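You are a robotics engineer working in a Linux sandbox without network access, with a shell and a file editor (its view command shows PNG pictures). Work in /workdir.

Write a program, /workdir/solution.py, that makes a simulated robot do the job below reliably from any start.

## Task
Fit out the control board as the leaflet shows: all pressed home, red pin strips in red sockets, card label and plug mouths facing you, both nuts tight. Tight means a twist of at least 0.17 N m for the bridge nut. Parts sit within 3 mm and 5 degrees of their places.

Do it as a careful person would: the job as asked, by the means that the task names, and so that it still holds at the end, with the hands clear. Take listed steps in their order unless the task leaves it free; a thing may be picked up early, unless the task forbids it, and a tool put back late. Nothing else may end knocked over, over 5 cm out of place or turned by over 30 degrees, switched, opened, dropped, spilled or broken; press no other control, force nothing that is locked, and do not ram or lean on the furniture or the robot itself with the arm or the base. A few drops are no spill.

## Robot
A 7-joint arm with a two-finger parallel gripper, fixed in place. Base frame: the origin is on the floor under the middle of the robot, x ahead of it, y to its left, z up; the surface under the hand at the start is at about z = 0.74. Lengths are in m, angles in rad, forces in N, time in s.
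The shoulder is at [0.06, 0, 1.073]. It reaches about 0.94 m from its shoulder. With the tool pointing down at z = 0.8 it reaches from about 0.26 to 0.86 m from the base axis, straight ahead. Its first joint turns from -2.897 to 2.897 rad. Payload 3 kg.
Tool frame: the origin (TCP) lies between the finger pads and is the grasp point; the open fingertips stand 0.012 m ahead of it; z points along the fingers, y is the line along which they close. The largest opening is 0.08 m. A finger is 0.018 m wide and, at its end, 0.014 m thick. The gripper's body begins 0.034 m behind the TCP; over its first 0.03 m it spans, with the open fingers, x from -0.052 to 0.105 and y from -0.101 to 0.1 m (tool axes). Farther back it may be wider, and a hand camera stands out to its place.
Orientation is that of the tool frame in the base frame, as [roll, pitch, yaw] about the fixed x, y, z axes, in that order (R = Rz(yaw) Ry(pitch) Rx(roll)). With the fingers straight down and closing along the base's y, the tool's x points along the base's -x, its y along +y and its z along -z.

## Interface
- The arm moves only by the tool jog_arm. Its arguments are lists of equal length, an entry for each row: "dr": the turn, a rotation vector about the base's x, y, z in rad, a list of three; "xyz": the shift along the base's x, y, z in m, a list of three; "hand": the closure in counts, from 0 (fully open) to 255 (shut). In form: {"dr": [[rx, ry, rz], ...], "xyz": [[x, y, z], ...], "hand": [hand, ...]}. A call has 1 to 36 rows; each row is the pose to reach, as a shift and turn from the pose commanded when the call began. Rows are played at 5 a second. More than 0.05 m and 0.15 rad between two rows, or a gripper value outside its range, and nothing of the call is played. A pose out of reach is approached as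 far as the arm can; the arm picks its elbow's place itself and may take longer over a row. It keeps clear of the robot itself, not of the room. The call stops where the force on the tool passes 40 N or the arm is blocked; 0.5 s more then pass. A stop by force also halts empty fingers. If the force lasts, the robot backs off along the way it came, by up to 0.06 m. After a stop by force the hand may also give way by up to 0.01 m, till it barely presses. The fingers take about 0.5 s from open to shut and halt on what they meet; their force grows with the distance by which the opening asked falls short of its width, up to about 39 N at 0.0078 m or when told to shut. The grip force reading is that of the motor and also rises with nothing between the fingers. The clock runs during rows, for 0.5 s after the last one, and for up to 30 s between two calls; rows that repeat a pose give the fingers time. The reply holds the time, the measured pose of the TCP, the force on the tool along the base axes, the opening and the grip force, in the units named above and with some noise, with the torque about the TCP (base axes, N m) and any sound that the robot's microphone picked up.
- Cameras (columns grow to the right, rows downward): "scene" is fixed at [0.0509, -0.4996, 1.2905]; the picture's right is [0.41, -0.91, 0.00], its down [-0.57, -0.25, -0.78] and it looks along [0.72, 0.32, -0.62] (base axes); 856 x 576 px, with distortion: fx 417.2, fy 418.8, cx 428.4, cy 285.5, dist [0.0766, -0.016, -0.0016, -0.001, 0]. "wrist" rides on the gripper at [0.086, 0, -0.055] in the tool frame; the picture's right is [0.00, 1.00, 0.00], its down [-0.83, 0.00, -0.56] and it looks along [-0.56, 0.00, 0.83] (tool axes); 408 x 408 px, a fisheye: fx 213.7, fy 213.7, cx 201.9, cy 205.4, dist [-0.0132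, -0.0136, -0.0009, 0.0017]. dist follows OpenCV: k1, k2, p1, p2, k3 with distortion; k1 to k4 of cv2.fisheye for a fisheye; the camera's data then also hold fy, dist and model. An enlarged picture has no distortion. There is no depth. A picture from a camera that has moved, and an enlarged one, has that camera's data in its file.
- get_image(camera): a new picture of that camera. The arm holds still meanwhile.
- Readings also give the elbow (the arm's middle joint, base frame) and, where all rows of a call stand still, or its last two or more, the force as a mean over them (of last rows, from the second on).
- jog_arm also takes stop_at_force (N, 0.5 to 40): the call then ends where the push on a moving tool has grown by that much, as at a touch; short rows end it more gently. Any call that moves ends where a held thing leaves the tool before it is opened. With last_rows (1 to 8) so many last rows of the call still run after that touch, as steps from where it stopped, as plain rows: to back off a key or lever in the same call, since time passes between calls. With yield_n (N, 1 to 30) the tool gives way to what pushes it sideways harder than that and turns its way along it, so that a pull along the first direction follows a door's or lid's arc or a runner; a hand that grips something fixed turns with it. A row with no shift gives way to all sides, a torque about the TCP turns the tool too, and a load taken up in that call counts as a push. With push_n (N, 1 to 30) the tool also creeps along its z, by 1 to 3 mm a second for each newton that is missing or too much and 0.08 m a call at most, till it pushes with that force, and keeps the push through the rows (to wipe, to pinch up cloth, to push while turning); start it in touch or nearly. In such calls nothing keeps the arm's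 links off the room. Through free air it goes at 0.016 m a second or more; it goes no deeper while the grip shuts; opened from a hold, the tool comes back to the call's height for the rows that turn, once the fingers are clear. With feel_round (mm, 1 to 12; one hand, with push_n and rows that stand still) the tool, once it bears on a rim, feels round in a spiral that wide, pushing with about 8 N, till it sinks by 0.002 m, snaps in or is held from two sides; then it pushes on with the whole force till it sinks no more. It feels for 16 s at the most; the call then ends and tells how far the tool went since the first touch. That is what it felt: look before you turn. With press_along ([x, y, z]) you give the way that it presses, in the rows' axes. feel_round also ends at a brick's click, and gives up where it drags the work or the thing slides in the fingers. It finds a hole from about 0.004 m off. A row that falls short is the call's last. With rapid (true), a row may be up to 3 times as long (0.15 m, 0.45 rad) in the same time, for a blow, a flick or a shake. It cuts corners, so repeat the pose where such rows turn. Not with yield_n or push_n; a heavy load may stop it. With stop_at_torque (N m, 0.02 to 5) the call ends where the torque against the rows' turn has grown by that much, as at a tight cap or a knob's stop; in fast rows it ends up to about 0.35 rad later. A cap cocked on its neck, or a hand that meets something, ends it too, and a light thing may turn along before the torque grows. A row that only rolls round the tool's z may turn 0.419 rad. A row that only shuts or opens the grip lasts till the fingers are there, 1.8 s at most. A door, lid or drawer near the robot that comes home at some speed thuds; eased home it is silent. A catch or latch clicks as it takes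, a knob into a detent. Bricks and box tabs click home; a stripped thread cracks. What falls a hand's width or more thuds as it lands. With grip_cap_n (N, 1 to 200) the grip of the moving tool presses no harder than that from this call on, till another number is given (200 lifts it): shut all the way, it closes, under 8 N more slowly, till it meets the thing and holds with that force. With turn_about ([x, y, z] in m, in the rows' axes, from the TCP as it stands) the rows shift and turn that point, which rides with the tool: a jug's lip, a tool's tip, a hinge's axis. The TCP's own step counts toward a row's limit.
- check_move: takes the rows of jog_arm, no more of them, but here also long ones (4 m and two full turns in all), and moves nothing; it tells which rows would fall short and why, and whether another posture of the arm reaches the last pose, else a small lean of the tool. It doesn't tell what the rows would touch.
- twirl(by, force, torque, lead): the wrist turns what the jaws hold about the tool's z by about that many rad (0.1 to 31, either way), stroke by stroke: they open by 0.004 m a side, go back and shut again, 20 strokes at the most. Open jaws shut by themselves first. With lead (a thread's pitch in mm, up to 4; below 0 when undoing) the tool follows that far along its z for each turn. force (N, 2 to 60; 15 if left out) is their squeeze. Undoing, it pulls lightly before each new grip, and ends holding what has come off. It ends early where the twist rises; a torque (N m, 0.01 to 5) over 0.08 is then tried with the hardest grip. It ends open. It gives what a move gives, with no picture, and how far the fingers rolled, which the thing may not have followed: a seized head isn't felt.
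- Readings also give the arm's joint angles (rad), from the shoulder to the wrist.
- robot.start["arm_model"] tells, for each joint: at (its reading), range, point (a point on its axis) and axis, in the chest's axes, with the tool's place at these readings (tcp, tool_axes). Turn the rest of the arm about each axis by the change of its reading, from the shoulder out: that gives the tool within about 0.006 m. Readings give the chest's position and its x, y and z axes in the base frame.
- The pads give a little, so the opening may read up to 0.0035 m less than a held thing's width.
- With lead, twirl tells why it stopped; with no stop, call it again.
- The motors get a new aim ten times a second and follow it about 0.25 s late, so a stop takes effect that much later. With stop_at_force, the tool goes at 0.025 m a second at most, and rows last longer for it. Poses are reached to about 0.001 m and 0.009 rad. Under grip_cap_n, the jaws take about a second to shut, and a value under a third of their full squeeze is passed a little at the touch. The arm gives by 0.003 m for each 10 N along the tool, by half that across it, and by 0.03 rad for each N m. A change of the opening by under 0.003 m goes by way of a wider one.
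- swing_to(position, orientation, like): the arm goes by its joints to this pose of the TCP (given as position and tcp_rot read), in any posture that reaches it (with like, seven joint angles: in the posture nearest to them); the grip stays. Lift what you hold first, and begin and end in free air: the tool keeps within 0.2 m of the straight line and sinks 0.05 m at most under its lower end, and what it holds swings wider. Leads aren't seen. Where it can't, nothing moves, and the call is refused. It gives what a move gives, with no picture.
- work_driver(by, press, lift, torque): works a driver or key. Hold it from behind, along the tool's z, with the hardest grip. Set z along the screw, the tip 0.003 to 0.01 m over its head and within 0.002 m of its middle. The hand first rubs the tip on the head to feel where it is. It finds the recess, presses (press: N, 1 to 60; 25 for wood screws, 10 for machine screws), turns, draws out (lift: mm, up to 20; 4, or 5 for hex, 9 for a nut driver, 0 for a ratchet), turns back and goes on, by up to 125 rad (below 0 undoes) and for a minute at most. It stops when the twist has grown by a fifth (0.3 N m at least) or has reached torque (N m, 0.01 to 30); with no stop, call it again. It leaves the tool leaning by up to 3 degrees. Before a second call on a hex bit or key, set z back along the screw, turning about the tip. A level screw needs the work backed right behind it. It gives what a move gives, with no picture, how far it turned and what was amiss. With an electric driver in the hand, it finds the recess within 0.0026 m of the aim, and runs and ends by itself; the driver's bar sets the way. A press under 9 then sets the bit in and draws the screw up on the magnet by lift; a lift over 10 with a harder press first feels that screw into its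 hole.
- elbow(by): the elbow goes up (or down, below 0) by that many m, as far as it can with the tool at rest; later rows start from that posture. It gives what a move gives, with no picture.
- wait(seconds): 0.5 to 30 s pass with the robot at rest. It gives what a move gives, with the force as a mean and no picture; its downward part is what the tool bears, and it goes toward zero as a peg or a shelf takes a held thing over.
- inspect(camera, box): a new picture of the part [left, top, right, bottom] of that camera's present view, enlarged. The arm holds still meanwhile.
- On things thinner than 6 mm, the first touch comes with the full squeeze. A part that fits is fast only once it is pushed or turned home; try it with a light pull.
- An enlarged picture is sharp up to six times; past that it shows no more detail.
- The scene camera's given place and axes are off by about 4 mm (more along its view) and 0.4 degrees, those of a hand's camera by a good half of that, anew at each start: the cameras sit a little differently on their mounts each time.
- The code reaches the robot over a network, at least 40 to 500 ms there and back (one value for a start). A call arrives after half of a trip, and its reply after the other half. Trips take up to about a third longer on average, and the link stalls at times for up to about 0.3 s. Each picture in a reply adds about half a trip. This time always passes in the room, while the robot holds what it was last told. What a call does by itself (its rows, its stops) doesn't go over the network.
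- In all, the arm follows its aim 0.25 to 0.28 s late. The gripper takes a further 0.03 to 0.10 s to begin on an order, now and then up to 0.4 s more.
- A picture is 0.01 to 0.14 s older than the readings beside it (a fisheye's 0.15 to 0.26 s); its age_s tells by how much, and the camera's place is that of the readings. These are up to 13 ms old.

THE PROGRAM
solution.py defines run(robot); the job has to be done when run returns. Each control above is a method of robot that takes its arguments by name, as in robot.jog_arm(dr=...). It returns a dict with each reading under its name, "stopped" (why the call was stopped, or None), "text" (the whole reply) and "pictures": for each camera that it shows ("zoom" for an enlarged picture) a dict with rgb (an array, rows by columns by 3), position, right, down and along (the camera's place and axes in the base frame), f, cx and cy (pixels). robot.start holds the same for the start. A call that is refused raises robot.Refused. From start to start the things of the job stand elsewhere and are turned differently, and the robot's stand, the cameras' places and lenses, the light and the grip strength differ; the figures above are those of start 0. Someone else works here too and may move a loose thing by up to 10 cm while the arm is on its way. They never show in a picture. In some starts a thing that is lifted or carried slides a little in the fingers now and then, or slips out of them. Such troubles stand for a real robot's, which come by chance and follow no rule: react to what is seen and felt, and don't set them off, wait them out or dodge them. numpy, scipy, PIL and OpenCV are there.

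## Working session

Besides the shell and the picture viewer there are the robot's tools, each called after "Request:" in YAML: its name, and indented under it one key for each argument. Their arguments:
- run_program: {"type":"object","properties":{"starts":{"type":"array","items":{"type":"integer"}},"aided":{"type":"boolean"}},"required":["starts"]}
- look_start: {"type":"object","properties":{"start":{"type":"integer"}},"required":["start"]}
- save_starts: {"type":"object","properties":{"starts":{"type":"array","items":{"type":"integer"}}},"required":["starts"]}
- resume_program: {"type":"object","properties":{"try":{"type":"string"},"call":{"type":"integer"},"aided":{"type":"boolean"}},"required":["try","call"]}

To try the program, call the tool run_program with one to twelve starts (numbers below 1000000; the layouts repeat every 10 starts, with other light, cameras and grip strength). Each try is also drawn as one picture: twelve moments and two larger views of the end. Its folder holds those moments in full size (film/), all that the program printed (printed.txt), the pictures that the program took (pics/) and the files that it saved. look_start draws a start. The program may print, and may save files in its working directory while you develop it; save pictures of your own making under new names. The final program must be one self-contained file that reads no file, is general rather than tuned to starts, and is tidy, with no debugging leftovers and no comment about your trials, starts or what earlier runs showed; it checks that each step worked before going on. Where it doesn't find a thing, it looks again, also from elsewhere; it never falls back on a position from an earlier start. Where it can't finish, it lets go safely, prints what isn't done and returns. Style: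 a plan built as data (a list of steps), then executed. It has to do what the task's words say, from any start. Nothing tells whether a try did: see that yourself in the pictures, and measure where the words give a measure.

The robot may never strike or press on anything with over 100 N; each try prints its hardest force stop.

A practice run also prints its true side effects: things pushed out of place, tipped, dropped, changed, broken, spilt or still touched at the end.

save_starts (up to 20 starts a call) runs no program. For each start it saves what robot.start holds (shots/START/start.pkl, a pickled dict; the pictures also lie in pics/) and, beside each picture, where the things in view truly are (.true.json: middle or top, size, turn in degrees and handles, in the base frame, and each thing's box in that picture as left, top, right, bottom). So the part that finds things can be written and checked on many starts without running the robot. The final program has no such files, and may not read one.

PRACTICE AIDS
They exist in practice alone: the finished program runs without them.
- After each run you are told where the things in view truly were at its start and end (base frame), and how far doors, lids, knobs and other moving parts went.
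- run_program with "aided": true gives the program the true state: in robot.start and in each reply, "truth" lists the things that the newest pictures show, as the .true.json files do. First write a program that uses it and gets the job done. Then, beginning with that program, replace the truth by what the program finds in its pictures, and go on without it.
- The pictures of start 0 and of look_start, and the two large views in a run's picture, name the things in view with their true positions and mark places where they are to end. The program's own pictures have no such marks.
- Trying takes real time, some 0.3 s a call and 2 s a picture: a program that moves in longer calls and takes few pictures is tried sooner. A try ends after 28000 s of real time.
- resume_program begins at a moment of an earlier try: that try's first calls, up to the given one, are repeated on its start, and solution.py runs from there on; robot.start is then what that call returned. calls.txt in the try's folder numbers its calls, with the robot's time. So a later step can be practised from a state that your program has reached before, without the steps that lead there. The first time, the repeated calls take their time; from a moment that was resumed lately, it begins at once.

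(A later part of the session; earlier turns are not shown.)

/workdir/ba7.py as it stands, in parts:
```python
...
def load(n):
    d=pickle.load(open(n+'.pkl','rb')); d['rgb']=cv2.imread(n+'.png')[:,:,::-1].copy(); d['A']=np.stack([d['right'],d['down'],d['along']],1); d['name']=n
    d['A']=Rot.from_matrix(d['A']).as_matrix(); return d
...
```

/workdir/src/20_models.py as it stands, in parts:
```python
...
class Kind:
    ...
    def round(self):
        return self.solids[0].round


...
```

```bash
cd /workdir && cat src/70_hands.py src/90_job.py dev.py
```

```text
# ---------------------------------------------------------------- handling things

APPROACH, HOVER = 30 * MM, 12 * MM
LIGHT, FIRM = 4, 18     # N
FEELERS = np.array([(0, 0, 0), (0, 1, 0), (0, -1, 0), (1, 0, 0), (-1, 0, 0), (0, 2, 0), (0, -2, 0), (2, 0, 0), (-2, 0, 0)]) * 0.9 * MM
IN_HAND = np.array([1e-6, 0.02, 1e-6, 1e-7, 1e-7, 0.005])


class Handler:
    """Takes things, sets them down and presses them in, checking each part of that."""

    def __init__(self, arm):
        self.arm, self.world = arm, arm.world
        self.taken = None   # the move that brought the load into the hand

    def tool_for(self, T):
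        """The tool's pose that gives the load a pose."""
        return T @ inverse(self.arm.load.T)

    def carried(self):
        return Thing(self.arm.load.kind, self.arm.T @ self.arm.load.T)

    def come_over(self, move):
        """Stand above a thing and see that it is still there; gives the small correction to its place."""
        arm, thing, shape = self.arm, move.thing, move.thing.kind.shape
        arm.asked = move.opening
        arm.travel(shifted(move.start @ move.pinch.G, APPROACH * UP))
        screens = self.world.screens(thing.middle, thing)
        view = arm.close_view(thing.middle, min(shape.radius + 10 * MM, 0.06))
        T = fit(shape, thing.T, thing.views + [view], FINE, UPRIGHT, screens=screens)
        seen = match(shape, T, [view], screens)
        self.world.loose.remove(thing)
        if seen.length > 40 and seen.edges < 0.45 or norm(apply(T, shape.middle) - thing.middle) > 1.5 * MM:
            raise Trouble(f"the {thing.kind.name} isn't where it was")
        return T @ inverse(thing.T)

    def descend(self, goal, slack):
        """Go straight down to a pose, feeling for anything in the way higher than slack above it."""
        arm = self.arm
        arm.settle(shifted(goal, max(arm.T[2, 3] - goal[2, 3], 0) * UP))
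        stopped = arm.jog(straight(arm.T, goal, 2.5 * MM) + [goal], stop_at_force=LIGHT)
        if stopped and arm.T[2, 3] - goal[2, 3] > slack:
            raise Trouble(f"something is in the hand's way: {stopped}")
        return not stopped

    def take(self, move):
        arm, kind, G = self.arm, move.thing.kind, move.pinch.G
        start = self.come_over(move) @ move.start
        if self.descend(start @ G, 2 * MM):
            arm.settle(start @ G)
        arm.open_to(0)
        if not max(0.6 * move.pinch.width - 1.5 * MM, 0.7 * MM) < arm.opening < move.pinch.width + 2 * MM:
            arm.open_to(move.opening)
            raise Trouble(f"the grip on the {kind.name} failed")
        off = inverse(arm.T) @ start @ G
        arm.load = Thing(kind, pose(turn("y", np.degrees(rotvec(off[:3, :3])[1])), off[:3, 3] * [1, 0, 1]) @ inverse(G))
        self.taken = move
        arm.rise(APPROACH, 4 * MM)

    def drag(self, move):
        arm = self.arm
        tool = self.come_over(move) @ move.start @ move.pinch.G
        self.descend(shifted(tool, MM * UP), 2 * MM)
        arm.push(LIGHT, 8)
        arm.play(straight(arm.T, shifted(arm.T, (move.goal - move.start)[:3, 3]), 2.5 * MM), push_n=LIGHT)
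        arm.push(1, 6)
        arm.rise(APPROACH, 4 * MM)

    def release(self):
        self.arm.open_to(self.taken.pinch.width + 2 * RELEASE)
        self.arm.load = None
        self.arm.rise(APPROACH, 4 * MM)

    def set_down(self, goal):
        arm = self.arm
        arm.travel(shifted(self.tool_for(goal), APPROACH * UP))
        self.descend(shifted(self.tool_for(goal), 1.5 * MM * UP), 12 * MM)
        arm.push(2, 8)
        self.release()

    def check_load(self, view):
        """Follow a thing that has slid down or swung in the fingers."""
        arm, load = self.arm, self.carried()
        shape, closing = load.kind.shape, arm.T[:3, 1]
        axes = np.c_[np.cross(closing, UP), closing, UP]
        T = fit(shape, load.T, [view], np.r_[ROUGH, FINE], IN_HAND, axes)
        if match(shape, T, [view]).edges < 0.45:
            raise Trouble(f"the {load.kind.name} doesn't sit right in the fingers")
        if norm(apply(T, shape.middle) - load.middle) > MM or degrees_apart(T, load.T) > 3:
            arm.load.T = inverse(arm.T) @ T

    def check_fixture(self, fixture, view):
        """See that a board or tray has stayed in place."""
        load, shape = self.carried(), fixture.kind.shape
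        screens = self.world.screens(load.middle, fixture) + [(load.T, *load.kind.shape.core)]
        T = fit(shape, fixture.T, [view], np.r_[ROUGH[3:], FINE], ON_TABLE * [1, 1, 1e-5, 1, 1, 1], screens=screens)
        if match(shape, T, [view], screens).edges < 0.4 or norm((T - fixture.T)[:3, 3]) > 1.2 * MM:
            fixture.exact = False
            raise Trouble(f"the {fixture.kind.name} isn't where it was")

    def enter(self, seat, depth, enough, fixture=None):
        """Feel the load into an opening whose mouth is depth above its seat, till it has sunk far enough."""
        arm, mouth = self.arm, shifted(seat, depth * UP)
        arm.travel(self.tool_for(shifted(mouth, HOVER * UP)))
        view = arm.close_view(self.carried().middle - 0.5 * HOVER * UP, min(arm.load.kind.shape.radius + 16 * MM, 0.06))
        self.check_load(view)
        if fixture:
            self.check_fixture(fixture, view)
        for feeler in FEELERS:
            above = self.tool_for(shifted(mouth, mouth[:3, :3] @ feeler * [1, 1, 0] + 1.5 * MM * UP))
            if self.descend(above, 6 * MM):
                arm.settle(above)
            arm.push(LIGHT, 8 + int(enough / MM))
            if mouth[2, 3] - self.carried().T[2, 3] > enough:
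                return
            arm.push(1, 4)
            arm.rise(3 * MM, MM)
        raise Trouble(f"the {arm.load.kind.name} doesn't go in")

    def press_home(self, seat, depth):
        arm = self.arm
        self.enter(seat, depth, 0.6 * MM, self.world.fixtures[BOARD])
        snapped = arm.push(FIRM, 12)
        arm.push(2, 8)
        self.release()
        return snapped

    def tighten(self):
        arm = self.arm
        for _ in range(8):
            arm.reading = arm.robot.twirl(by=25, force=15, torque=NUT_TORQUE, lead=1)
            arm.asked, arm.load = arm.opening, None
            if "torque asked" in str(arm.reading["stopped"]):
                break
        arm.rise(APPROACH, 4 * MM)

    def put_back(self):
        """Empty the hand where its load came from, or failing that right below."""
        arm, move = self.arm, self.taken
        if arm.load and arm.opening > 0.5 * MM:
            try:
                arm.rise(APPROACH, 4 * MM)
                if move.thing.kind.holders and move.thing.tilt < 45:
                    self.enter(move.start, 6 * MM, 3 * MM)
                    self.release()
                else:
                    self.set_down(move.start)
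            except Trouble:
                arm.jog(straight(arm.T, shifted(arm.T, (self.world.level - arm.T[2, 3]) * UP), 4 * MM), stop_at_force=LIGHT)
                self.release()
        arm.load = None
        arm.jog(straight(arm.T, shifted(arm.T, APPROACH * UP), 4 * MM))


# ---------------------------------------------------------------- the job

@dataclass(eq=False)
class Step:
    """A kind of part and its place on the board, in mm: the height of the socket's mouth, and of the part's tips once home."""
    kind: Kind
    x: float
    y: float
    mouth: float
    home: float


PLAN = [
    *[Step(BLUE_DRIVER, x, DRIVER_ROW, 21.75, 15.4) for x in (-75, -45, -15, 15)],
    *[Step(GOLD_DRIVER, x, DRIVER_ROW, 21.75, 15.4) for x in (45, 75)],
    *[Step(kind, x, FUSE_ROW, 22, 15.4) for kind, x in zip(FUSES, COLUMNS)],
    *[Step(PLUG, x, PLUG_ROW, 22, 14.4) for x in COLUMNS],
    Step(STICK, 94, -46, 20.5, 14.2),
    Step(CARD, 88, -2, 24.9, 13.5),
    Step(RADIO, 55, -42, 21.6, 15.2),
    Step(RELAY, 16, -44, 22.1, 14.8),
    Step(BRIDGE, 0, DRIVER_ROW, STUD, SHOULDER),
    *[Step(NUT, POST * side, DRIVER_ROW, STUD, 47.8) for side in SIDES],
]
NUT_TORQUE = 0.3
MOVES_PER_STEP = 12


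class Job:
    def __init__(self, robot):
        self.world = World()
        self.arm = Arm(robot, self.world)
        self.lookout, self.handler = Lookout(self.arm), Handler(self.arm)
        self.stale = True   # whether the table needs looking over

    def carry_out(self, step):
        """Work at a step till it is done; says whether it is."""
        for _ in range(MOVES_PER_STEP):
            try:
                if self.advance(step):
                    return True
            except Trouble as trouble:
                print(f"{step.kind.name}: {trouble}")
                self.stale = True
                self.handler.put_back()
        return False

    def advance(self, step):
        """Make one move toward a step's end; says whether that is reached."""
        world, handler = self.world, self.handler
        if self.stale or not any(thing.kind is step.kind for thing in world.loose):
            self.lookout.survey()
            self.stale = False
        things = [thing for thing in world.loose if thing.kind is step.kind]
        if not things:
            raise Trouble("not in sight")
        for thing in things:
            if not thing.exact:
                self.lookout.examine(thing)
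        seat = world.fixtures[BOARD].T @ pose(p=np.array([step.x, step.y, step.home]) * MM)
        move = Planner(world, self.arm.chain, seat).next_move(things)
        if move is None:
            raise Trouble("no way to take hold of it")
        if move.way == "drag":
            handler.drag(move)
        else:
            handler.take(move)
        if move.way == "socket":
            self.fit(step, move.goal)
            return True
        if move.way == "holder":
            depth = world.holders(move.thing.kind)[0][1]
            handler.enter(move.goal, depth, depth / 2)
            handler.release()
        elif move.way == "table":
            handler.set_down(move.goal)
        self.lookout.take_stock([Place(apply(move.goal, move.thing.kind.shape.middle))])
        return False

    def fit(self, step, seat):
        handler, depth = self.handler, (step.mouth - step.home) * MM
        if step.kind is NUT:
            handler.enter(seat, depth, 3 * MM, self.world.fixtures[BOARD])
            handler.tighten()
        elif step.kind is BRIDGE:
            handler.enter(seat, depth, depth - 3 * MM, self.world.fixtures[BOARD])
            handler.release()
        else:
            handler.press_home(seat, depth)
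        self.world.fitted.append(Thing(step.kind, seat, True))


def run(robot):
    job = Job(robot)
    for number, step in enumerate(PLAN):
        if not job.carry_out(step):
            print("Not done:", ", ".join(step.kind.name for step in PLAN[number:]))
            return
    print("The board is fitted out.")


# ================================================================ development aids (never in the final file)
import pickle, time, traceback
LOG, NAMED = [], {}
for _k in KIT + [BRIDGE, BOARD, DRIVER_TRAY, FITTINGS_TRAY, LEAFLET, LEAFLET_FOOT]: NAMED[_k.name] = _k
DEV = dict(arm=None, n=0, file=None)
def log(*a):
    if DEV['file'] is None: DEV['file'] = open('log.txt', 'w')
    arm = DEV['arm']
    print('%6.1f %5.1f p%d' % (arm.reading['clock'] if arm else 0, time.process_time(), DEV['n']), *a, file=DEV['file'], flush=True)
def fmt(T):
    if T is None: return 'None'
    e = Rotation.from_matrix(T[:3, :3]).as_euler('xyz', degrees=True)
    return '(%.1f %.1f %.1f|%.1f %.1f %.1f)' % (*(T[:3, 3] * 1000 - [0, 0, 740]), *e)
def fmtm(m): return 's%.0f e%.2f c%.2f l%.0f d%.0f' % (m.score, m.edges, m.colour, m.length, m.lead)
def after(cls, name):
    def deco(f):
        old = getattr(cls, name)
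        def new(self, *a, **k):
            try: r = old(self, *a, **k)
            except Trouble as t:
                log('TROUBLE in', name, str(t)[:150]); raise
            f(self, r, *a, **k); return r
        setattr(cls, name, new)
    return deco
@after(Arm, '__init__')
def _(self, r, *a): DEV['arm'] = self
@after(View, '__init__')
def _(self, r, picture, camera, opening):
    if DEV['arm'] is None or DEV.get('offline'): return
    DEV['n'] += 1; self.n = DEV['n']
    d = {k: v for k, v in picture.items() if k != 'rgb'}; d['opening'] = opening
    d['png'] = cv2.imencode('.png', np.ascontiguousarray(picture['rgb']))[1]
    with open('views.pkl', 'ab') as f: pickle.dump(d, f)
def snapshot(world, tag):
    arm = DEV['arm']; c = arm.camera
    def T(t): return (t.kind.name, t.T, t.exact, [v.n for v in t.views])
    d = dict(tag=tag, clock=arm.reading['clock'], table=world.table, level=world.level, fixtures=[T(t) for t in world.fixtures.values()],
             loose=[T(t) for t in world.loose], fitted=[T(t) for t in world.fitted], camera=dict(vars(c)), reading={k: v for k, v in arm.reading.items() if k not in ('pictures',)},
             start={k: v for k, v in arm.robot.start.items() if k != 'pictures'})
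    with open('worlds.pkl', 'ab') as f: pickle.dump(d, f)
@after(World, 'identify')
def _(self, r, kinds, point, views, *a, **k):
    log('identify', np.round(point * 1000 - [0, 0, 740]), [v.n for v in views], *['%s %s %s;' % (kd.name, fmtm(m), fmt(m.T) if i == 0 else '') for i, (kd, m) in enumerate(r[:2])])
@after(Lookout, 'calibrate')
def _(self, r): log('calibrated', np.round(self.camera.error * 1000, 1), fmt(self.world.fixtures[BOARD].T))
@after(Lookout, 'sweep')
def _(self, r): log('swept', r[0][0].n)
@after(Lookout, 'survey')
def _(self, r): log('surveyed; missing', [k.name for k in self.missing()]); snapshot(self.world, 'survey')
@after(Arm, 'swing')
def _(self, r, goal, q): log('swing', np.round(self.q - q, 2))
@after(Arm, 'travel')
def _(self, r, goal):
    q = self.chain.posture(goal); e = norm((self.T - goal)[:3, 3])
    if q is None or np.abs(self.q - q).max() > 0.4 or e > 2 * MM: log('travel', fmt(goal), 'err %.1f' % (e * 1000), None if q is None else np.round(self.q - q, 2))
def rel(T):
    B = DEV['arm'].world.fixtures[BOARD].T; L = inverse(B) @ T
    return '[%.1f %.1f %.1f|%.1f %.1f %.1f]' % (*(L[:3, 3] * 1000), *Rotation.from_matrix(L[:3, :3]).as_euler('xyz', degrees=True))
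def showmove(m):
    if m is None: return 'NONE'
    W0 = m.start @ m.pinch.G; W1 = m.goal @ m.pinch.G; p = lambda W: np.degrees(np.arcsin(W[2, 0]))
    return '%s %s %s -> %s [%s y%.0f p%.0f>y%.0f p%.0f a%.0f w%.1f o%.1f c%.1f]' % (m.way, m.thing.kind.name, fmt(m.thing.T), np.round(m.goal[:2, 3] * 1000), 'xyz'[np.abs(m.pinch.G[:3, 1]).argmax()], wrapped(yaw_of(W0)), p(W0), wrapped(yaw_of(W1)), p(W1), m.pinch.area, m.pinch.width * 1000, m.opening * 1000, m.cost)
@after(Planner, 'next_move')
def _(self, r, things):
    log('MOVE', showmove(r))
    if not DEV.get('offline'): snapshot(self.world, 'move')
_match = match
def match(*a, **k):
    DEV['m'] = _match(*a, **k); return DEV['m']
def wrap(cls, name, note):
    old = getattr(cls, name)
    def new(self, *a, **k):
        pre = dict(load=DEV['arm'].load and DEV['arm'].load.T.copy(), T=DEV['arm'].T)
        try: r = old(self, *a, **k)
        except Trouble as t:
            log('TROUBLE in', name, str(t)[:150], fmtm(DEV['m']) if 'm' in DEV else ''); raise
        note(self, r, pre, *a, **k); return r
    setattr(cls, name, new)
wrap(Handler, 'come_over', lambda s, r, pre, m: log(' over', fmtm(DEV['m']), np.round((apply(r, m.thing.middle) - m.thing.middle) * 1000, 2), '%.1f' % degrees_apart(r, pose())))
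wrap(Handler, 'descend', lambda s, r, pre, goal, slack: r or log(' descend stopped %.1f above' % (1000 * (s.arm.T - goal)[2, 3]), s.arm.reading['ft_force']))
wrap(Handler, 'take', lambda s, r, pre, m: log(' took %.1f' % (s.arm.opening * 1000), np.round((s.arm.load.T @ m.pinch.G)[:3, 3] * 1000, 2)))
def _load(s, r, pre, view):
    m = DEV['m']; d = inverse(s.arm.T @ pre['load']) @ m.T; c = s.arm.load.kind.shape.middle
    log(' load', fmtm(m), np.round((apply(m.T, c) - apply(s.arm.T @ pre['load'], c)) * 1000, 2), '%.1f' % np.degrees(rotvec(d[:3, :3]) @ pre['load'][1, :3]), 'ADOPTED' * (not np.allclose(pre['load'], s.arm.load.T)))
wrap(Handler, 'check_load', _load)
wrap(Handler, 'check_fixture', lambda s, r, pre, f, view: log(' fixture', fmtm(DEV['m']), np.round((inverse(f.T) @ DEV['m'].T)[:2, 3] * 1000, 2)))
def _push(s, r, pre, force, rows, **o):
    log('  push', force, o or '', (rel(s.T @ s.load.T) if s.load else rel(s.T)) if BOARD in s.world.fixtures else '', 'd', np.round((s.T - pre['T'])[:3, 3] * 1000, 1), s.reading['ft_force'], s.reading.get('heard') or '')
wrap(Arm, 'push', _push)
for _n in ('enter', 'set_down', 'drag', 'put_back', 'release'): wrap(Handler, _n, lambda *a, **k: None)
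wrap(Lookout, 'examine', lambda s, r, pre, t: log('examined', t.kind.name, fmtm(DEV['m']), fmt(t.T)))
class Spy:
    def __init__(s, robot): s.r = robot
    def __getattr__(s, n):
        f = getattr(s.r, n)
        if n not in ('twirl',): return f
        def g(**k):
            r = f(**k); log(' twirl', k, 'z %.1f' % (r['position'][2] * 1000 - 740), r.get('fingers rolled'), r.get('strokes'), r['moment'], 'q7 %.2f' % r['joint angles'][6], r.get('heard') or '', str(r['stopped'])[:90]); return r
        return g
_run = run
def run(robot):
    try: _run(Spy(robot))
    except Exception: traceback.print_exc(); log(traceback.format_exc())
    snapshot(DEV['arm'].world, 'end'); print(round(DEV['arm'].reading['clock']), 's', round(time.process_time()), 'cpu', DEV['n'], 'pics')
```

```bash
cd /workdir && cat runs/023_start3/printed.txt | head -30; python - <<'E'
import pickle, numpy as np
np.set_printoptions(precision=2, suppress=True, linewidth=170)
from scipy.spatial.transform import Rotation as R
d = pickle.load(open('runs/023_start3/arm.pkl','rb'))
cmd = np.zeros(3); p0 = d[0][2][:3,3].copy(); prev=p0; tp=d[0][4]; R0=d[0][2][:3,:3]
qp=d[0][3]
for tag, sh, T, q, clock, f in d:
    cmd += sh
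    print(f"{tag:7s}", 'ask', sh*1000, 'did', (T[:3,3]-prev)*1000, 'cumerr', (T[:3,3]-p0-cmd)*1000, 'rot', np.degrees(R.from_matrix(T[:3,:3]@R0.T).as_rotvec()), 'dt %.1f'%(clock-tp))
    prev=T[:3,3]; tp=clock; qp=q
E
```

```text
clock: 8.5
position: [0.62, -0.0004, 0.9506]
tcp_rot: [-3.14, 0.003, -1.569]
ft_force: [-0.4, -0.2, 0.1]
mean force: [-0.19, -0.07, -0.13]
moment: [0.0, -0.03, 0.02]
opening: 0.0799
gripper_force: 0.0
joint angles: [-0.012, 0.188, 0.01, 2.161, 0.003, 0.792, -1.576]
elbow: [0.1991, -0.0012, 1.3705]
joints allow a turn about the tool's z of: [3.665, -2.094]
chest position: [-0.0001, -0.0001, 1.0731]
chest axes: [[1.0, 0.0, 0.0], [0.0, 1.0, 0.0], [0.0, 0.0, 1.0]]
zero    ask [0 0 0] did [0. 0. 0.] cumerr [0. 0. 0.] rot [0. 0. 0.] dt 0.0
still   ask [0 0 0] did [0. 0. 0.] cumerr [0. 0. 0.] rot [0. 0. 0.] dt 1.2
still   ask [0 0 0] did [0. 0. 0.] cumerr [0. 0. 0.] rot [0. 0. 0.] dt 1.1
still   ask [0 0 0] did [0. 0. 0.] cumerr [0. 0. 0.] rot [0. 0. 0.] dt 1.1
still   ask [0 0 0] did [0. 0. 0.] cumerr [0. 0. 0.] rot [0. 0. 0.] dt 1.2
ramp    ask [0.3 0.  0. ] did [0. 0. 0.] cumerr [-0.3  0.   0. ] rot [0. 0. 0.] dt 1.2
ramp    ask [0.3 0.  0. ] did [0. 0. 0.] cumerr [-0.6  0.   0. ] rot [0. 0. 0.] dt 1.1
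ramp    ask [0.3 0.  0. ] did [0.5 0.3 0.3] cumerr [-0.4  0.3  0.3] rot [-0.4  -0.29  0.  ] dt 1.2
ramp    ask [0.3 0.  0. ] did [ 0.1  0.3 -0.1] cumerr [-0.6  0.6  0.2] rot [-0.4  -0.29  0.  ] dt 1.1
ramp    ask [0.3 0.  0. ] did [1.  0.6 0.2] cumerr [0.1 1.2 0.4] rot [-0.4  -0.29  0.  ] dt 1.2
ramp    ask [0.3 0.  0. ] did [ 0.  -0.1  0.1] cumerr [-0.2  1.1  0.5] rot [-0.4  -0.29  0.  ] dt 1.1
ramp    ask [0.3 0.  0. ] did [ 0.2 -1.  -0.3] cumerr [-0.3  0.1  0.2] rot [-0.4  -0.29  0.  ] dt 1.2
ramp    ask [0.3 0.  0. ] did [0. 0. 0.] cumerr [-0.6  0.1  0.2] rot [-0.4  -0.29  0.  ] dt 1.1
ramp    ask [0.3 0.  0. ] did [1.  0.4 0. ] cumerr [0.1 0.5 0.2] rot [-0.4  -0.29  0.  ] dt 1.2
ramp    ask [0.3 0.  0. ] did [0. 0. 0.] cumerr [-0.2  0.5  0.2] rot [-0.4  -0.29  0.  ] dt 1.1
ramp    ask [0.3 0.  0. ] did [0. 0. 0.] cumerr [-0.5  0.5  0.2] rot [-0.4  -0.29  0.  ] dt 1.2
ramp    ask [0.3 0.  0. ] did [0.6 0.  0.4] cumerr [-0.2  0.5  0.6] rot [-0.4  -0.29  0.  ] dt 1.1
back    ask [-0.3  0.   0. ] did [0.  0.  0.1] cumerr [0.1 0.5 0.7] rot [-0.4  -0.29  0.  ] dt 1.2
back    ask [-0.3  0.   0. ] did [-0.8 -0.6 -0.4] cumerr [-0.4 -0.1  0.3] rot [-0.4  -0.29  0.  ] dt 1.2
back    ask [-0.3  0.   0. ] did [-0.2  0.3 -0.4] cumerr [-0.3  0.2 -0.1] rot [-0.4  -0.29  0.  ] dt 1.1
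back    ask [-0.3  0.   0. ] did [ 0.  -0.1  0. ] cumerr [-0.   0.1 -0.1] rot [-0.4  -0.29  0.  ] dt 1.2
back    ask [-0.3  0.   0. ] did [0. 0. 0.] cumerr [ 0.3  0.1 -0.1] rot [-0.4  -0.29  0.  ] dt 1.1
back    ask [-0.3  0.   0. ] did [-1.6  0.3  0.2] cumerr [-1.   0.4  0.1] rot [-0.4  -0.29  0.  ] dt 1.2
back    ask [-0.3  0.   0. ] did [0. 0. 0.] cumerr [-0.7  0.4  0.1] rot [-0.4  -0.29  0.  ] dt 1.1
back    ask [-0.3  0.   0. ] did [0. 0. 0.] cumerr [-0.4  0.4  0.1] rot [-0.4  -0.29  0.  ] dt 1.2
back    ask [-0.3  0.   0. ] did [0. 0. 0.] cumerr [-0.1  0.4  0.1] rot [-0.4  -0.29  0.  ] dt 1.1
back    ask [-0.3  0.   0. ] did [0. 0. 0.] cumerr [0.2 0.4 0.1] rot [-0.4  -0.29  0.  ] dt 1.2
back    ask [-0.3  0.   0. ] did [-1.   0.5  0. ] cumerr [-0.5  0.9  0.1] rot [-0.4  -0.29  0.  ] dt 1.1
back    ask [-0.3  0.   0. ] did [-0.1  0.   0. ] cumerr [-0.3  0.9  0.1] rot [-0.4  -0.29  0.  ] dt 1.2
rampy   ask [0.  0.3 0. ] did [0. 0. 0.] cumerr [-0.3  0.6  0.1] rot [-0.4  -0.29  0.  ] dt 1.2
rampy   ask [0.  0.3 0. ] did [ 0.4  1.4 -0.2] cumerr [ 0.1  1.7 -0.1] rot [-0.4  -0.29  0.  ] dt 1.2
rampy   ask [0.  0.3 0. ] did [ 0.  -0.2  0.1] cumerr [0.1 1.2 0. ] rot [-0.4  -0.29  0.  ] dt 1.2
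rampy   ask [0.  0.3 0. ] did [0.  0.1 0. ] cumerr [0.1 1.  0. ] rot [-0.4  -0.29  0.  ] dt 1.2
rampy   ask [0.  0.3 0. ] did [-0.9 -0.7  0. ] cumerr [-0.8  0.   0. ] rot [-0.4  -0.29  0.  ] dt 1.1
rampy   ask [0.  0.3 0. ] did [ 0.   0.1 -0.2] cumerr [-0.8 -0.2 -0.2] rot [-0.4  -0.29  0.  ] dt 1.2
rampy   ask [0.  0.3 0. ] did [0.9 0.6 0.9] cumerr [0.1 0.1 0.7] rot [-0.4  -0.29  0.  ] dt 1.1
rampy   ask [0.  0.3 0. ] did [ 0.  -0.1  0.1] cumerr [ 0.1 -0.3  0.8] rot [-0.4  -0.29  0.  ] dt 1.2
rampy   ask [0.  0.3 0. ] did [-0.3  0.7 -0.9] cumerr [-0.2  0.1 -0.1] rot [-0.4  -0.29  0.  ] dt 1.2
rampy   ask [0.  0.3 0. ] did [ 0.  -0.1  0.1] cumerr [-0.2 -0.3  0. ] rot [-0.4  -0.29  0.  ] dt 1.1
rampy   ask [0.  0.3 0. ] did [0. 0. 0.] cumerr [-0.2 -0.6  0. ] rot [-0.4  -0.29  0.  ] dt 1.1
rampy   ask [0.  0.3 0. ] did [ 0.1  1.7 -0.1] cumerr [-0.1  0.8 -0.1] rot [-0.4  -0.29  0.  ] dt 1.2
rampz   ask [ 0.   0.  -0.3] did [ 0.  -0.1  0.1] cumerr [-0.1  0.7  0.3] rot [-0.4  -0.29  0.  ] dt 1.1
rampz   ask [ 0.   0.  -0.3] did [ 0.   0.  -0.1] cumerr [-0.1  0.7  0.5] rot [-0.4  -0.29  0.  ] dt 1.2
rampz   ask [ 0.   0.  -0.3] did [0. 0. 0.] cumerr [-0.1  0.7  0.8] rot [-0.4  -0.29  0.  ] dt 1.2
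rampz   ask [ 0.   0.  -0.3] did [-0.1  0.  -1.1] cumerr [-0.2  0.7  0. ] rot [-0.4  -0.29  0.  ] dt 1.1
rampz   ask [ 0.   0.  -0.3] did [0.  0.  0.1] cumerr [-0.2  0.7  0.4] rot [-0.4  -0.29  0.  ] dt 1.2
rampz   ask [ 0.   0.  -0.3] did [ 0.1 -0.2 -1. ] cumerr [-0.1  0.5 -0.3] rot [-0.4  -0.29  0.  ] dt 1.2
rampz   ask [ 0.   0.  -0.3] did [0. 0. 0.] cumerr [-0.1  0.5  0. ] rot [-0.4  -0.29  0.  ] dt 1.1
rampz   ask [ 0.   0.  -0.3] did [ 0.4 -0.9 -0.2] cumerr [ 0.3 -0.4  0.1] rot [-0.4  -0.29  0.  ] dt 1.2
rampz   ask [ 0.   0.  -0.3] did [0.  0.1 0. ] cumerr [ 0.3 -0.3  0.4] rot [-0.4  -0.29  0.  ] dt 1.1
rampz   ask [ 0.   0.  -0.3] did [-0.6 -0.6 -0.8] cumerr [-0.3 -0.9 -0.1] rot [-0.4  -0.29  0.  ] dt 1.2
rampz   ask [ 0.   0.  -0.3] did [ 0.1  1.4 -0.1] cumerr [-0.2  0.5  0.1] rot [-0.4  -0.29  0.  ] dt 1.1
rampz   ask [ 0.   0.  -0.3] did [ 0.  -0.1  0.1] cumerr [-0.2  0.4  0.5] rot [-0.4  -0.29  0.  ] dt 1.2
rand    ask [ 0.38 -0.4   1.92] did [0.1 0.1 1.2] cumerr [-0.48  0.9  -0.22] rot [-0.4  -0.29  0.  ] dt 1.2
rand    ask [ 0.31 -1.61  1.08] did [-0.2 -1.9  1.5] cumerr [-0.99  0.6   0.19] rot [-0.4  -0.29  0.  ] dt 1.1
rand    ask [ 3.91  2.84 -2.11] did [ 4.9  3.3 -1.5] cumerr [-0.    1.06  0.81] rot [-0.4  -0.29  0.  ] dt 1.2
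rand    ask [-3.8  -1.87  0.12] did [-4.1 -2.2 -0.8] cumerr [-0.31  0.73 -0.12] rot [-0.4  -0.29  0.  ] dt 1.1
rand    ask [-6.98 -0.66 -3.74] did [-5.9 -0.2 -3.1] cumerr [0.77 1.19 0.52] rot [-0.4  -0.29  0.  ] dt 1.2
rand    ask [-2.2  -1.63 -0.95] did [-1.6 -2.4 -0.3] cumerr [1.36 0.42 1.17] rot [-0.4  -0.29  0.  ] dt 1.2
rand    ask [ 1.23  3.13 -0.39] did [ 1.1  3.2 -1. ] cumerr [1.23 0.49 0.55] rot [-0.4  -0.29  0.  ] dt 1.1
rand    ask [ 4.1  -2.    1.05] did [ 2.8 -2.3  0.4] cumerr [-0.07  0.19 -0.1 ] rot [-0.4  -0.29  0.  ] dt 1.2
rand    ask [ 2.71  0.28 -2.23] did [ 1.8 -0.3 -2.1] cumerr [-0.98 -0.39  0.03] rot [-0.4  -0.29  0.  ] dt 1.2
rand    ask [-2.77 -1.37  0.66] did [-2.8 -1.1  0.8] cumerr [-1.02 -0.12  0.17] rot [-0.4  -0.29  0.  ] dt 1.1
rand    ask [-3.03 -0.63 -0.48] did [-2.2 -0.6 -1.1] cumerr [-0.19 -0.09 -0.45] rot [-0.4  -0.29  0.  ] dt 1.2
rand    ask [1.62 0.64 1.07] did [ 1.4 -0.3  2.2] cumerr [-0.41 -1.04  0.68] rot [-0.4  -0.29  0.  ] dt 1.2
rand    ask [-1.96 -0.39  2.35] did [-1.9  0.1  2.9] cumerr [-0.35 -0.55  1.23] rot [-0.4  -0.29  0.  ] dt 1.1
rand    ask [ 4.48 -3.78  4.54] did [ 4.7 -3.3  3.5] cumerr [-0.13 -0.07  0.19] rot [-0.4  -0.29  0.  ] dt 1.1
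dither  ask [4.04 2.34 0.79] did [4.1 2.9 0.2] cumerr [-0.07  0.49 -0.41] rot [-0.4  -0.29  0.  ] dt 2.5
dither  ask [-0.94  4.37  5.88] did [-1.6  3.7  6.4] cumerr [-0.72 -0.19  0.11] rot [-0.4  -0.29  0.  ] dt 2.3
dither  ask [5.4  3.95 1.07] did [5.6 3.7 0.3] cumerr [-0.53 -0.43 -0.66] rot [-0.4  -0.29  0.  ] dt 2.4
dither  ask [-3.62 -0.01  1.97] did [-3.4 -0.3  3.5] cumerr [-0.3  -0.72  0.87] rot [-0.4  -0.29  0.  ] dt 2.3
dither  ask [-3.87  1.19  1.29] did [-3.9  1.6  0.2] cumerr [-0.34 -0.31 -0.22] rot [-0.4  -0.29  0.  ] dt 2.4
dither  ask [ 2.09 -3.55 -1.99] did [ 1.9 -3.3 -1.2] cumerr [-0.53 -0.05  0.57] rot [-0.4  -0.29  0.  ] dt 2.4
dither  ask [-1.31 -3.51  5.22] did [-2.1 -4.   4.7] cumerr [-1.32 -0.54  0.05] rot [-0.4  -0.29  0.  ] dt 2.3
dither  ask [-1.49  0.99 -0.78] did [ 0.5  1.4 -0.4] cumerr [ 0.67 -0.13  0.42] rot [-0.4  -0.29  0.  ] dt 2.4
dither  ask [4.75 3.96 1.9 ] did [2.9 4.6 1.1] cumerr [-1.18  0.51 -0.38] rot [-0.4  -0.29  0.  ] dt 2.4
dither  ask [-6.61  0.16  2.05] did [-6.5 -0.7  1.9] cumerr [-1.07 -0.35 -0.53] rot [-0.4  -0.29  0.  ] dt 2.3
down    ask [ 3.01 -1.85  5.47] did [ 4.2 -1.7  6.5] cumerr [ 0.12 -0.19  0.51] rot [-0.4  -0.29  0.  ] dt 2.2
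down    ask [-3.96 -1.98  2.81] did [-3.9 -2.   2.2] cumerr [ 0.18 -0.21 -0.1 ] rot [-0.4  -0.29  0.  ] dt 2.1
down    ask [0.15 6.01 0.57] did [-0.9  6.7  0.2] cumerr [-0.87  0.48 -0.46] rot [-0.4  -0.29  0.  ] dt 2.2
down    ask [-1.9  -1.13 -3.27] did [-1.1 -1.  -2.5] cumerr [-0.07  0.62  0.31] rot [-0.4  -0.29  0.  ] dt 2.2
down    ask [-3.83  1.89  1.74] did [-4.4  0.5  2. ] cumerr [-0.63 -0.78  0.57] rot [-0.4  -0.29  0.  ] dt 2.1
down    ask [ 3.88 -2.26  5.07] did [5.3 0.  4.1] cumerr [ 0.78  1.49 -0.4 ] rot [-0.4  -0.29  0.  ] dt 2.2
down    ask [-0.86  4.72 -1.3 ] did [-1.6  4.7 -1.1] cumerr [ 0.04  1.47 -0.2 ] rot [-0.4  -0.29  0.  ] dt 2.1
down    ask [-2.21  0.75  3.09] did [-2.2 -0.6  2.7] cumerr [ 0.05  0.12 -0.6 ] rot [-0.4  -0.29  0.  ] dt 2.2
big     ask [  3.22 -11.71 -26.82] did [  3.2 -12.8 -26.2] cumerr [ 0.03 -0.97  0.03] rot [-0.4  -0.29  0.  ] dt 1.3
after   ask [0 0 0] did [0.  0.1 0.1] cumerr [ 0.03 -0.87  0.13] rot [-0.4  -0.29  0.  ] dt 1.2
big     ask [-28.03  10.05  19.79] did [-28.4  10.3  20. ] cumerr [-0.34 -0.63  0.33] rot [-0.4  -0.29  0.  ] dt 1.3
after   ask [0 0 0] did [ 0.  -0.1 -0.2] cumerr [-0.34 -0.73  0.13] rot [-0.4  -0.29  0.  ] dt 1.1
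big     ask [ -3.29 -21.49  17.46] did [ -3.8 -21.3  17.9] cumerr [-0.85 -0.54  0.57] rot [-0.4  -0.29  0.  ] dt 1.4
after   ask [0 0 0] did [ 0.   0.2 -0.2] cumerr [-0.85 -0.34  0.37] rot [-0.4  -0.29  0.  ] dt 1.2
big     ask [-25.61 -14.26  12.42] did [-25.6 -14.   12.8] cumerr [-0.85 -0.08  0.75] rot [-0.4  -0.29  0.  ] dt 1.3
after   ask [0 0 0] did [ 0.1  0.  -0.2] cumerr [-0.75 -0.08  0.55] rot [-0.4  -0.29  0.  ] dt 1.2
big     ask [-45.     7.73 -11.63] did [-45.2   7.4 -12.2] cumerr [-0.94 -0.41 -0.02] rot [-0.4  -0.29  0.  ] dt 1.3
after   ask [0 0 0] did [0.1 0.  0.1] cumerr [-0.84 -0.41  0.08] rot [-0.4  -0.29  0.  ] dt 1.2
big     ask [ 2.19 -1.51  4.04] did [ 3.  -0.8  4.9] cumerr [-0.03  0.31  0.94] rot [-0.4  -0.29  0.  ] dt 1.3
after   ask [0 0 0] did [-0.1  0.   0. ] cumerr [-0.13  0.31  0.94] rot [-0.4  -0.29  0.  ] dt 1.2
```

```bash
cd /workdir && python - <<'E'
import pickle, numpy as np
np.set_printoptions(precision=2, suppress=True, linewidth=170)
from scipy.spatial.transform import Rotation as R
d = pickle.load(open('runs/023_start3/arm.pkl','rb'))
cmd = np.zeros(3); p0 = d[0][2][:3,3].copy(); prev=p0; q0=d[0][3]
E=[]
for k,(tag, sh, T, q, clock, f) in enumerate(d):
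    cmd += sh
    if 4<=k<53: print(f"{tag:6s}", 'cmd', cmd*1000, 'pos', (T[:3,3]-p0)*1000, np.round((q-q0)*1000).astype(int), np.round(R.from_matrix(T[:3,:3]).as_euler('xyz'),4).tolist())
    E.append((T[:3,3]-p0-cmd)*1000)
E=np.array(E); print(E[53:].mean(0), E[53:].std(0), np.abs(E[53:]-E[53:].mean(0)).max(0))
E
cat runs/023_start3/calls.txt | head -8 | cut -c1-200
```

```text
still  cmd [0. 0. 0.] pos [0. 0. 0.] [0 0 0 0 0 0 0] [-3.14, 0.003, -1.569]
ramp   cmd [0.3 0.  0. ] pos [0. 0. 0.] [0 0 0 0 0 0 0] [-3.14, 0.003, -1.569]
ramp   cmd [0.6 0.  0. ] pos [0. 0. 0.] [0 0 0 0 0 0 0] [-3.14, 0.003, -1.569]
ramp   cmd [0.9 0.  0. ] pos [0.5 0.3 0.3] [  3  -1  -1   1 -10  -7   9] [-3.135, -0.004, -1.569]
ramp   cmd [1.2 0.  0. ] pos [0.6 0.6 0.2] [  3  -1  -1   1 -10  -7   9] [-3.135, -0.004, -1.569]
ramp   cmd [1.5 0.  0. ] pos [1.6 1.2 0.4] [  5   2  -1  -2 -10  -5  10] [-3.135, -0.004, -1.569]
ramp   cmd [1.8 0.  0. ] pos [1.6 1.1 0.5] [  5   0  -1  -2 -10  -5  10] [-3.135, -0.004, -1.569]
ramp   cmd [2.1 0.  0. ] pos [1.8 0.1 0.2] [  3   2  -1  -4 -10  -5   9] [-3.135, -0.004, -1.569]
ramp   cmd [2.4 0.  0. ] pos [1.8 0.1 0.2] [  3   2  -1  -4 -10  -5   9] [-3.135, -0.004, -1.569]
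ramp   cmd [2.7 0.  0. ] pos [2.8 0.5 0.2] [  3   6  -1  -7 -10  -5   9] [-3.135, -0.004, -1.569]
ramp   cmd [3. 0. 0.] pos [2.8 0.5 0.2] [  3   6  -1  -7 -10  -5   9] [-3.135, -0.004, -1.569]
ramp   cmd [3.3 0.  0. ] pos [2.8 0.5 0.2] [  3   6  -1  -7 -10  -5   9] [-3.135, -0.004, -1.569]
ramp   cmd [3.6 0.  0. ] pos [3.4 0.5 0.6] [  3   7  -1 -11 -10  -3   9] [-3.135, -0.004, -1.569]
back   cmd [3.3 0.  0. ] pos [3.4 0.5 0.7] [  3   6  -1 -11 -10  -3   9] [-3.135, -0.004, -1.569]
back   cmd [3. 0. 0.] pos [ 2.6 -0.1  0.3] [  3   4  -1  -7 -10  -3   9] [-3.135, -0.004, -1.569]
back   cmd [2.7 0.  0. ] pos [ 2.4  0.2 -0.1] [  3   4  -1  -6 -10  -5   9] [-3.135, -0.004, -1.569]
back   cmd [2.4 0.  0. ] pos [ 2.4  0.1 -0.1] [  3   4  -1  -6 -10  -5   9] [-3.135, -0.004, -1.569]
back   cmd [2.1 0.  0. ] pos [ 2.4  0.1 -0.1] [  3   4  -1  -6 -10  -5   9] [-3.135, -0.004, -1.569]
back   cmd [1.8 0.  0. ] pos [0.8 0.4 0.1] [  3   0  -1   0 -10  -7   9] [-3.135, -0.004, -1.569]
back   cmd [1.5 0.  0. ] pos [0.8 0.4 0.1] [  3   0  -1   0 -10  -7   9] [-3.135, -0.004, -1.569]
back   cmd [1.2 0.  0. ] pos [0.8 0.4 0.1] [  3   0  -1   0 -10  -7   9] [-3.135, -0.004, -1.569]
back   cmd [0.9 0.  0. ] pos [0.8 0.4 0.1] [  3   0  -1   0 -10  -7   9] [-3.135, -0.004, -1.569]
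back   cmd [0.6 0.  0. ] pos [0.8 0.4 0.1] [  3   0  -1   0 -10  -7   9] [-3.135, -0.004, -1.569]
back   cmd [0.3 0.  0. ] pos [-0.2  0.9  0.1] [  3  -3   0   5 -10  -8  10] [-3.135, -0.004, -1.569]
back   cmd [0. 0. 0.] pos [-0.3  0.9  0.1] [  3  -3   0   5 -10  -8  10] [-3.135, -0.004, -1.569]
rampy  cmd [0.  0.3 0. ] pos [-0.3  0.9  0.1] [  3  -3   0   5 -10  -8  10] [-3.135, -0.004, -1.569]
rampy  cmd [0.  0.6 0. ] pos [ 0.1  2.3 -0.1] [  5  -1   0   3 -10  -8  12] [-3.135, -0.004, -1.569]
rampy  cmd [0.  0.9 0. ] pos [0.1 2.1 0. ] [  5  -1   0   3 -10  -8  12] [-3.135, -0.004, -1.569]
rampy  cmd [0.  1.2 0. ] pos [0.1 2.2 0. ] [  5  -1   0   3 -10  -8  12] [-3.135, -0.004, -1.569]
rampy  cmd [0.  1.5 0. ] pos [-0.8  1.5  0. ] [  5  -5   0   7 -10  -8  10] [-3.135, -0.004, -1.569]
rampy  cmd [0.  1.8 0. ] pos [-0.8  1.6 -0.2] [  5  -5   0   7 -10  -8  10] [-3.135, -0.004, -1.569]
rampy  cmd [0.  2.1 0. ] pos [0.1 2.2 0.7] [  5  -3   0   3 -10  -5  12] [-3.135, -0.004, -1.569]
rampy  cmd [0.  2.4 0. ] pos [0.1 2.1 0.8] [  5  -3   0   3 -10  -5  12] [-3.135, -0.004, -1.569]
rampy  cmd [0.  2.7 0. ] pos [-0.2  2.8 -0.1] [  7  -3   2   5 -10  -8  14] [-3.135, -0.004, -1.569]
rampy  cmd [0. 3. 0.] pos [-0.2  2.7  0. ] [  5  -3   0   5 -10  -8  14] [-3.135, -0.004, -1.569]
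rampy  cmd [0.  3.3 0. ] pos [-0.2  2.7  0. ] [  5  -3   0   5 -10  -8  14] [-3.135, -0.004, -1.569]
rampy  cmd [0.  3.6 0. ] pos [-0.1  4.4 -0.1] [  7  -3   2   5 -10  -8  16] [-3.135, -0.004, -1.569]
rampz  cmd [ 0.   3.6 -0.3] pos [-0.1  4.3  0. ] [  7  -3   2   5 -10  -8  16] [-3.135, -0.004, -1.569]
rampz  cmd [ 0.   3.6 -0.6] pos [-0.1  4.3 -0.1] [  7  -3   2   5 -10  -8  16] [-3.135, -0.004, -1.569]
rampz  cmd [ 0.   3.6 -0.9] pos [-0.1  4.3 -0.1] [  7  -3   2   5 -10  -8  16] [-3.135, -0.004, -1.569]
rampz  cmd [ 0.   3.6 -1.2] pos [-0.2  4.3 -1.2] [  7  -1   2   5 -10 -10  16] [-3.135, -0.004, -1.569]
rampz  cmd [ 0.   3.6 -1.5] pos [-0.2  4.3 -1.1] [  7  -1   2   5 -10 -10  16] [-3.135, -0.004, -1.569]
rampz  cmd [ 0.   3.6 -1.8] pos [-0.1  4.1 -2.1] [  7   0   2   5 -10 -14  16] [-3.135, -0.004, -1.569]
rampz  cmd [ 0.   3.6 -2.1] pos [-0.1  4.1 -2.1] [  7   0   2   5 -10 -14  16] [-3.135, -0.004, -1.569]
rampz  cmd [ 0.   3.6 -2.4] pos [ 0.3  3.2 -2.3] [  7   2   2   3 -10 -12  14] [-3.135, -0.004, -1.569]
rampz  cmd [ 0.   3.6 -2.7] pos [ 0.3  3.3 -2.3] [  7   2   2   3 -10 -12  16] [-3.135, -0.004, -1.569]
rampz  cmd [ 0.   3.6 -3. ] pos [-0.3  2.7 -3.1] [  5   2   2   7 -10 -15  14] [-3.135, -0.004, -1.569]
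rampz  cmd [ 0.   3.6 -3.3] pos [-0.2  4.1 -3.2] [  7   2   2   7 -10 -15  16] [-3.135, -0.004, -1.569]
rampz  cmd [ 0.   3.6 -3.6] pos [-0.2  4.  -3.1] [  7   2   2   7 -10 -15  16] [-3.135, -0.004, -1.569]
[-0.3  0.   0.2] [0.6  0.63 0.48] [1.66 1.49 1.03]
1 4.3 s jog_arm
2 6.0 s swing_to
3 7.2 s jog_arm
4 8.5 s jog_arm
5 9.7 s jog_arm
6 10.8 s jog_arm
7 11.9 s jog_arm
8 13.1 s jog_arm
```

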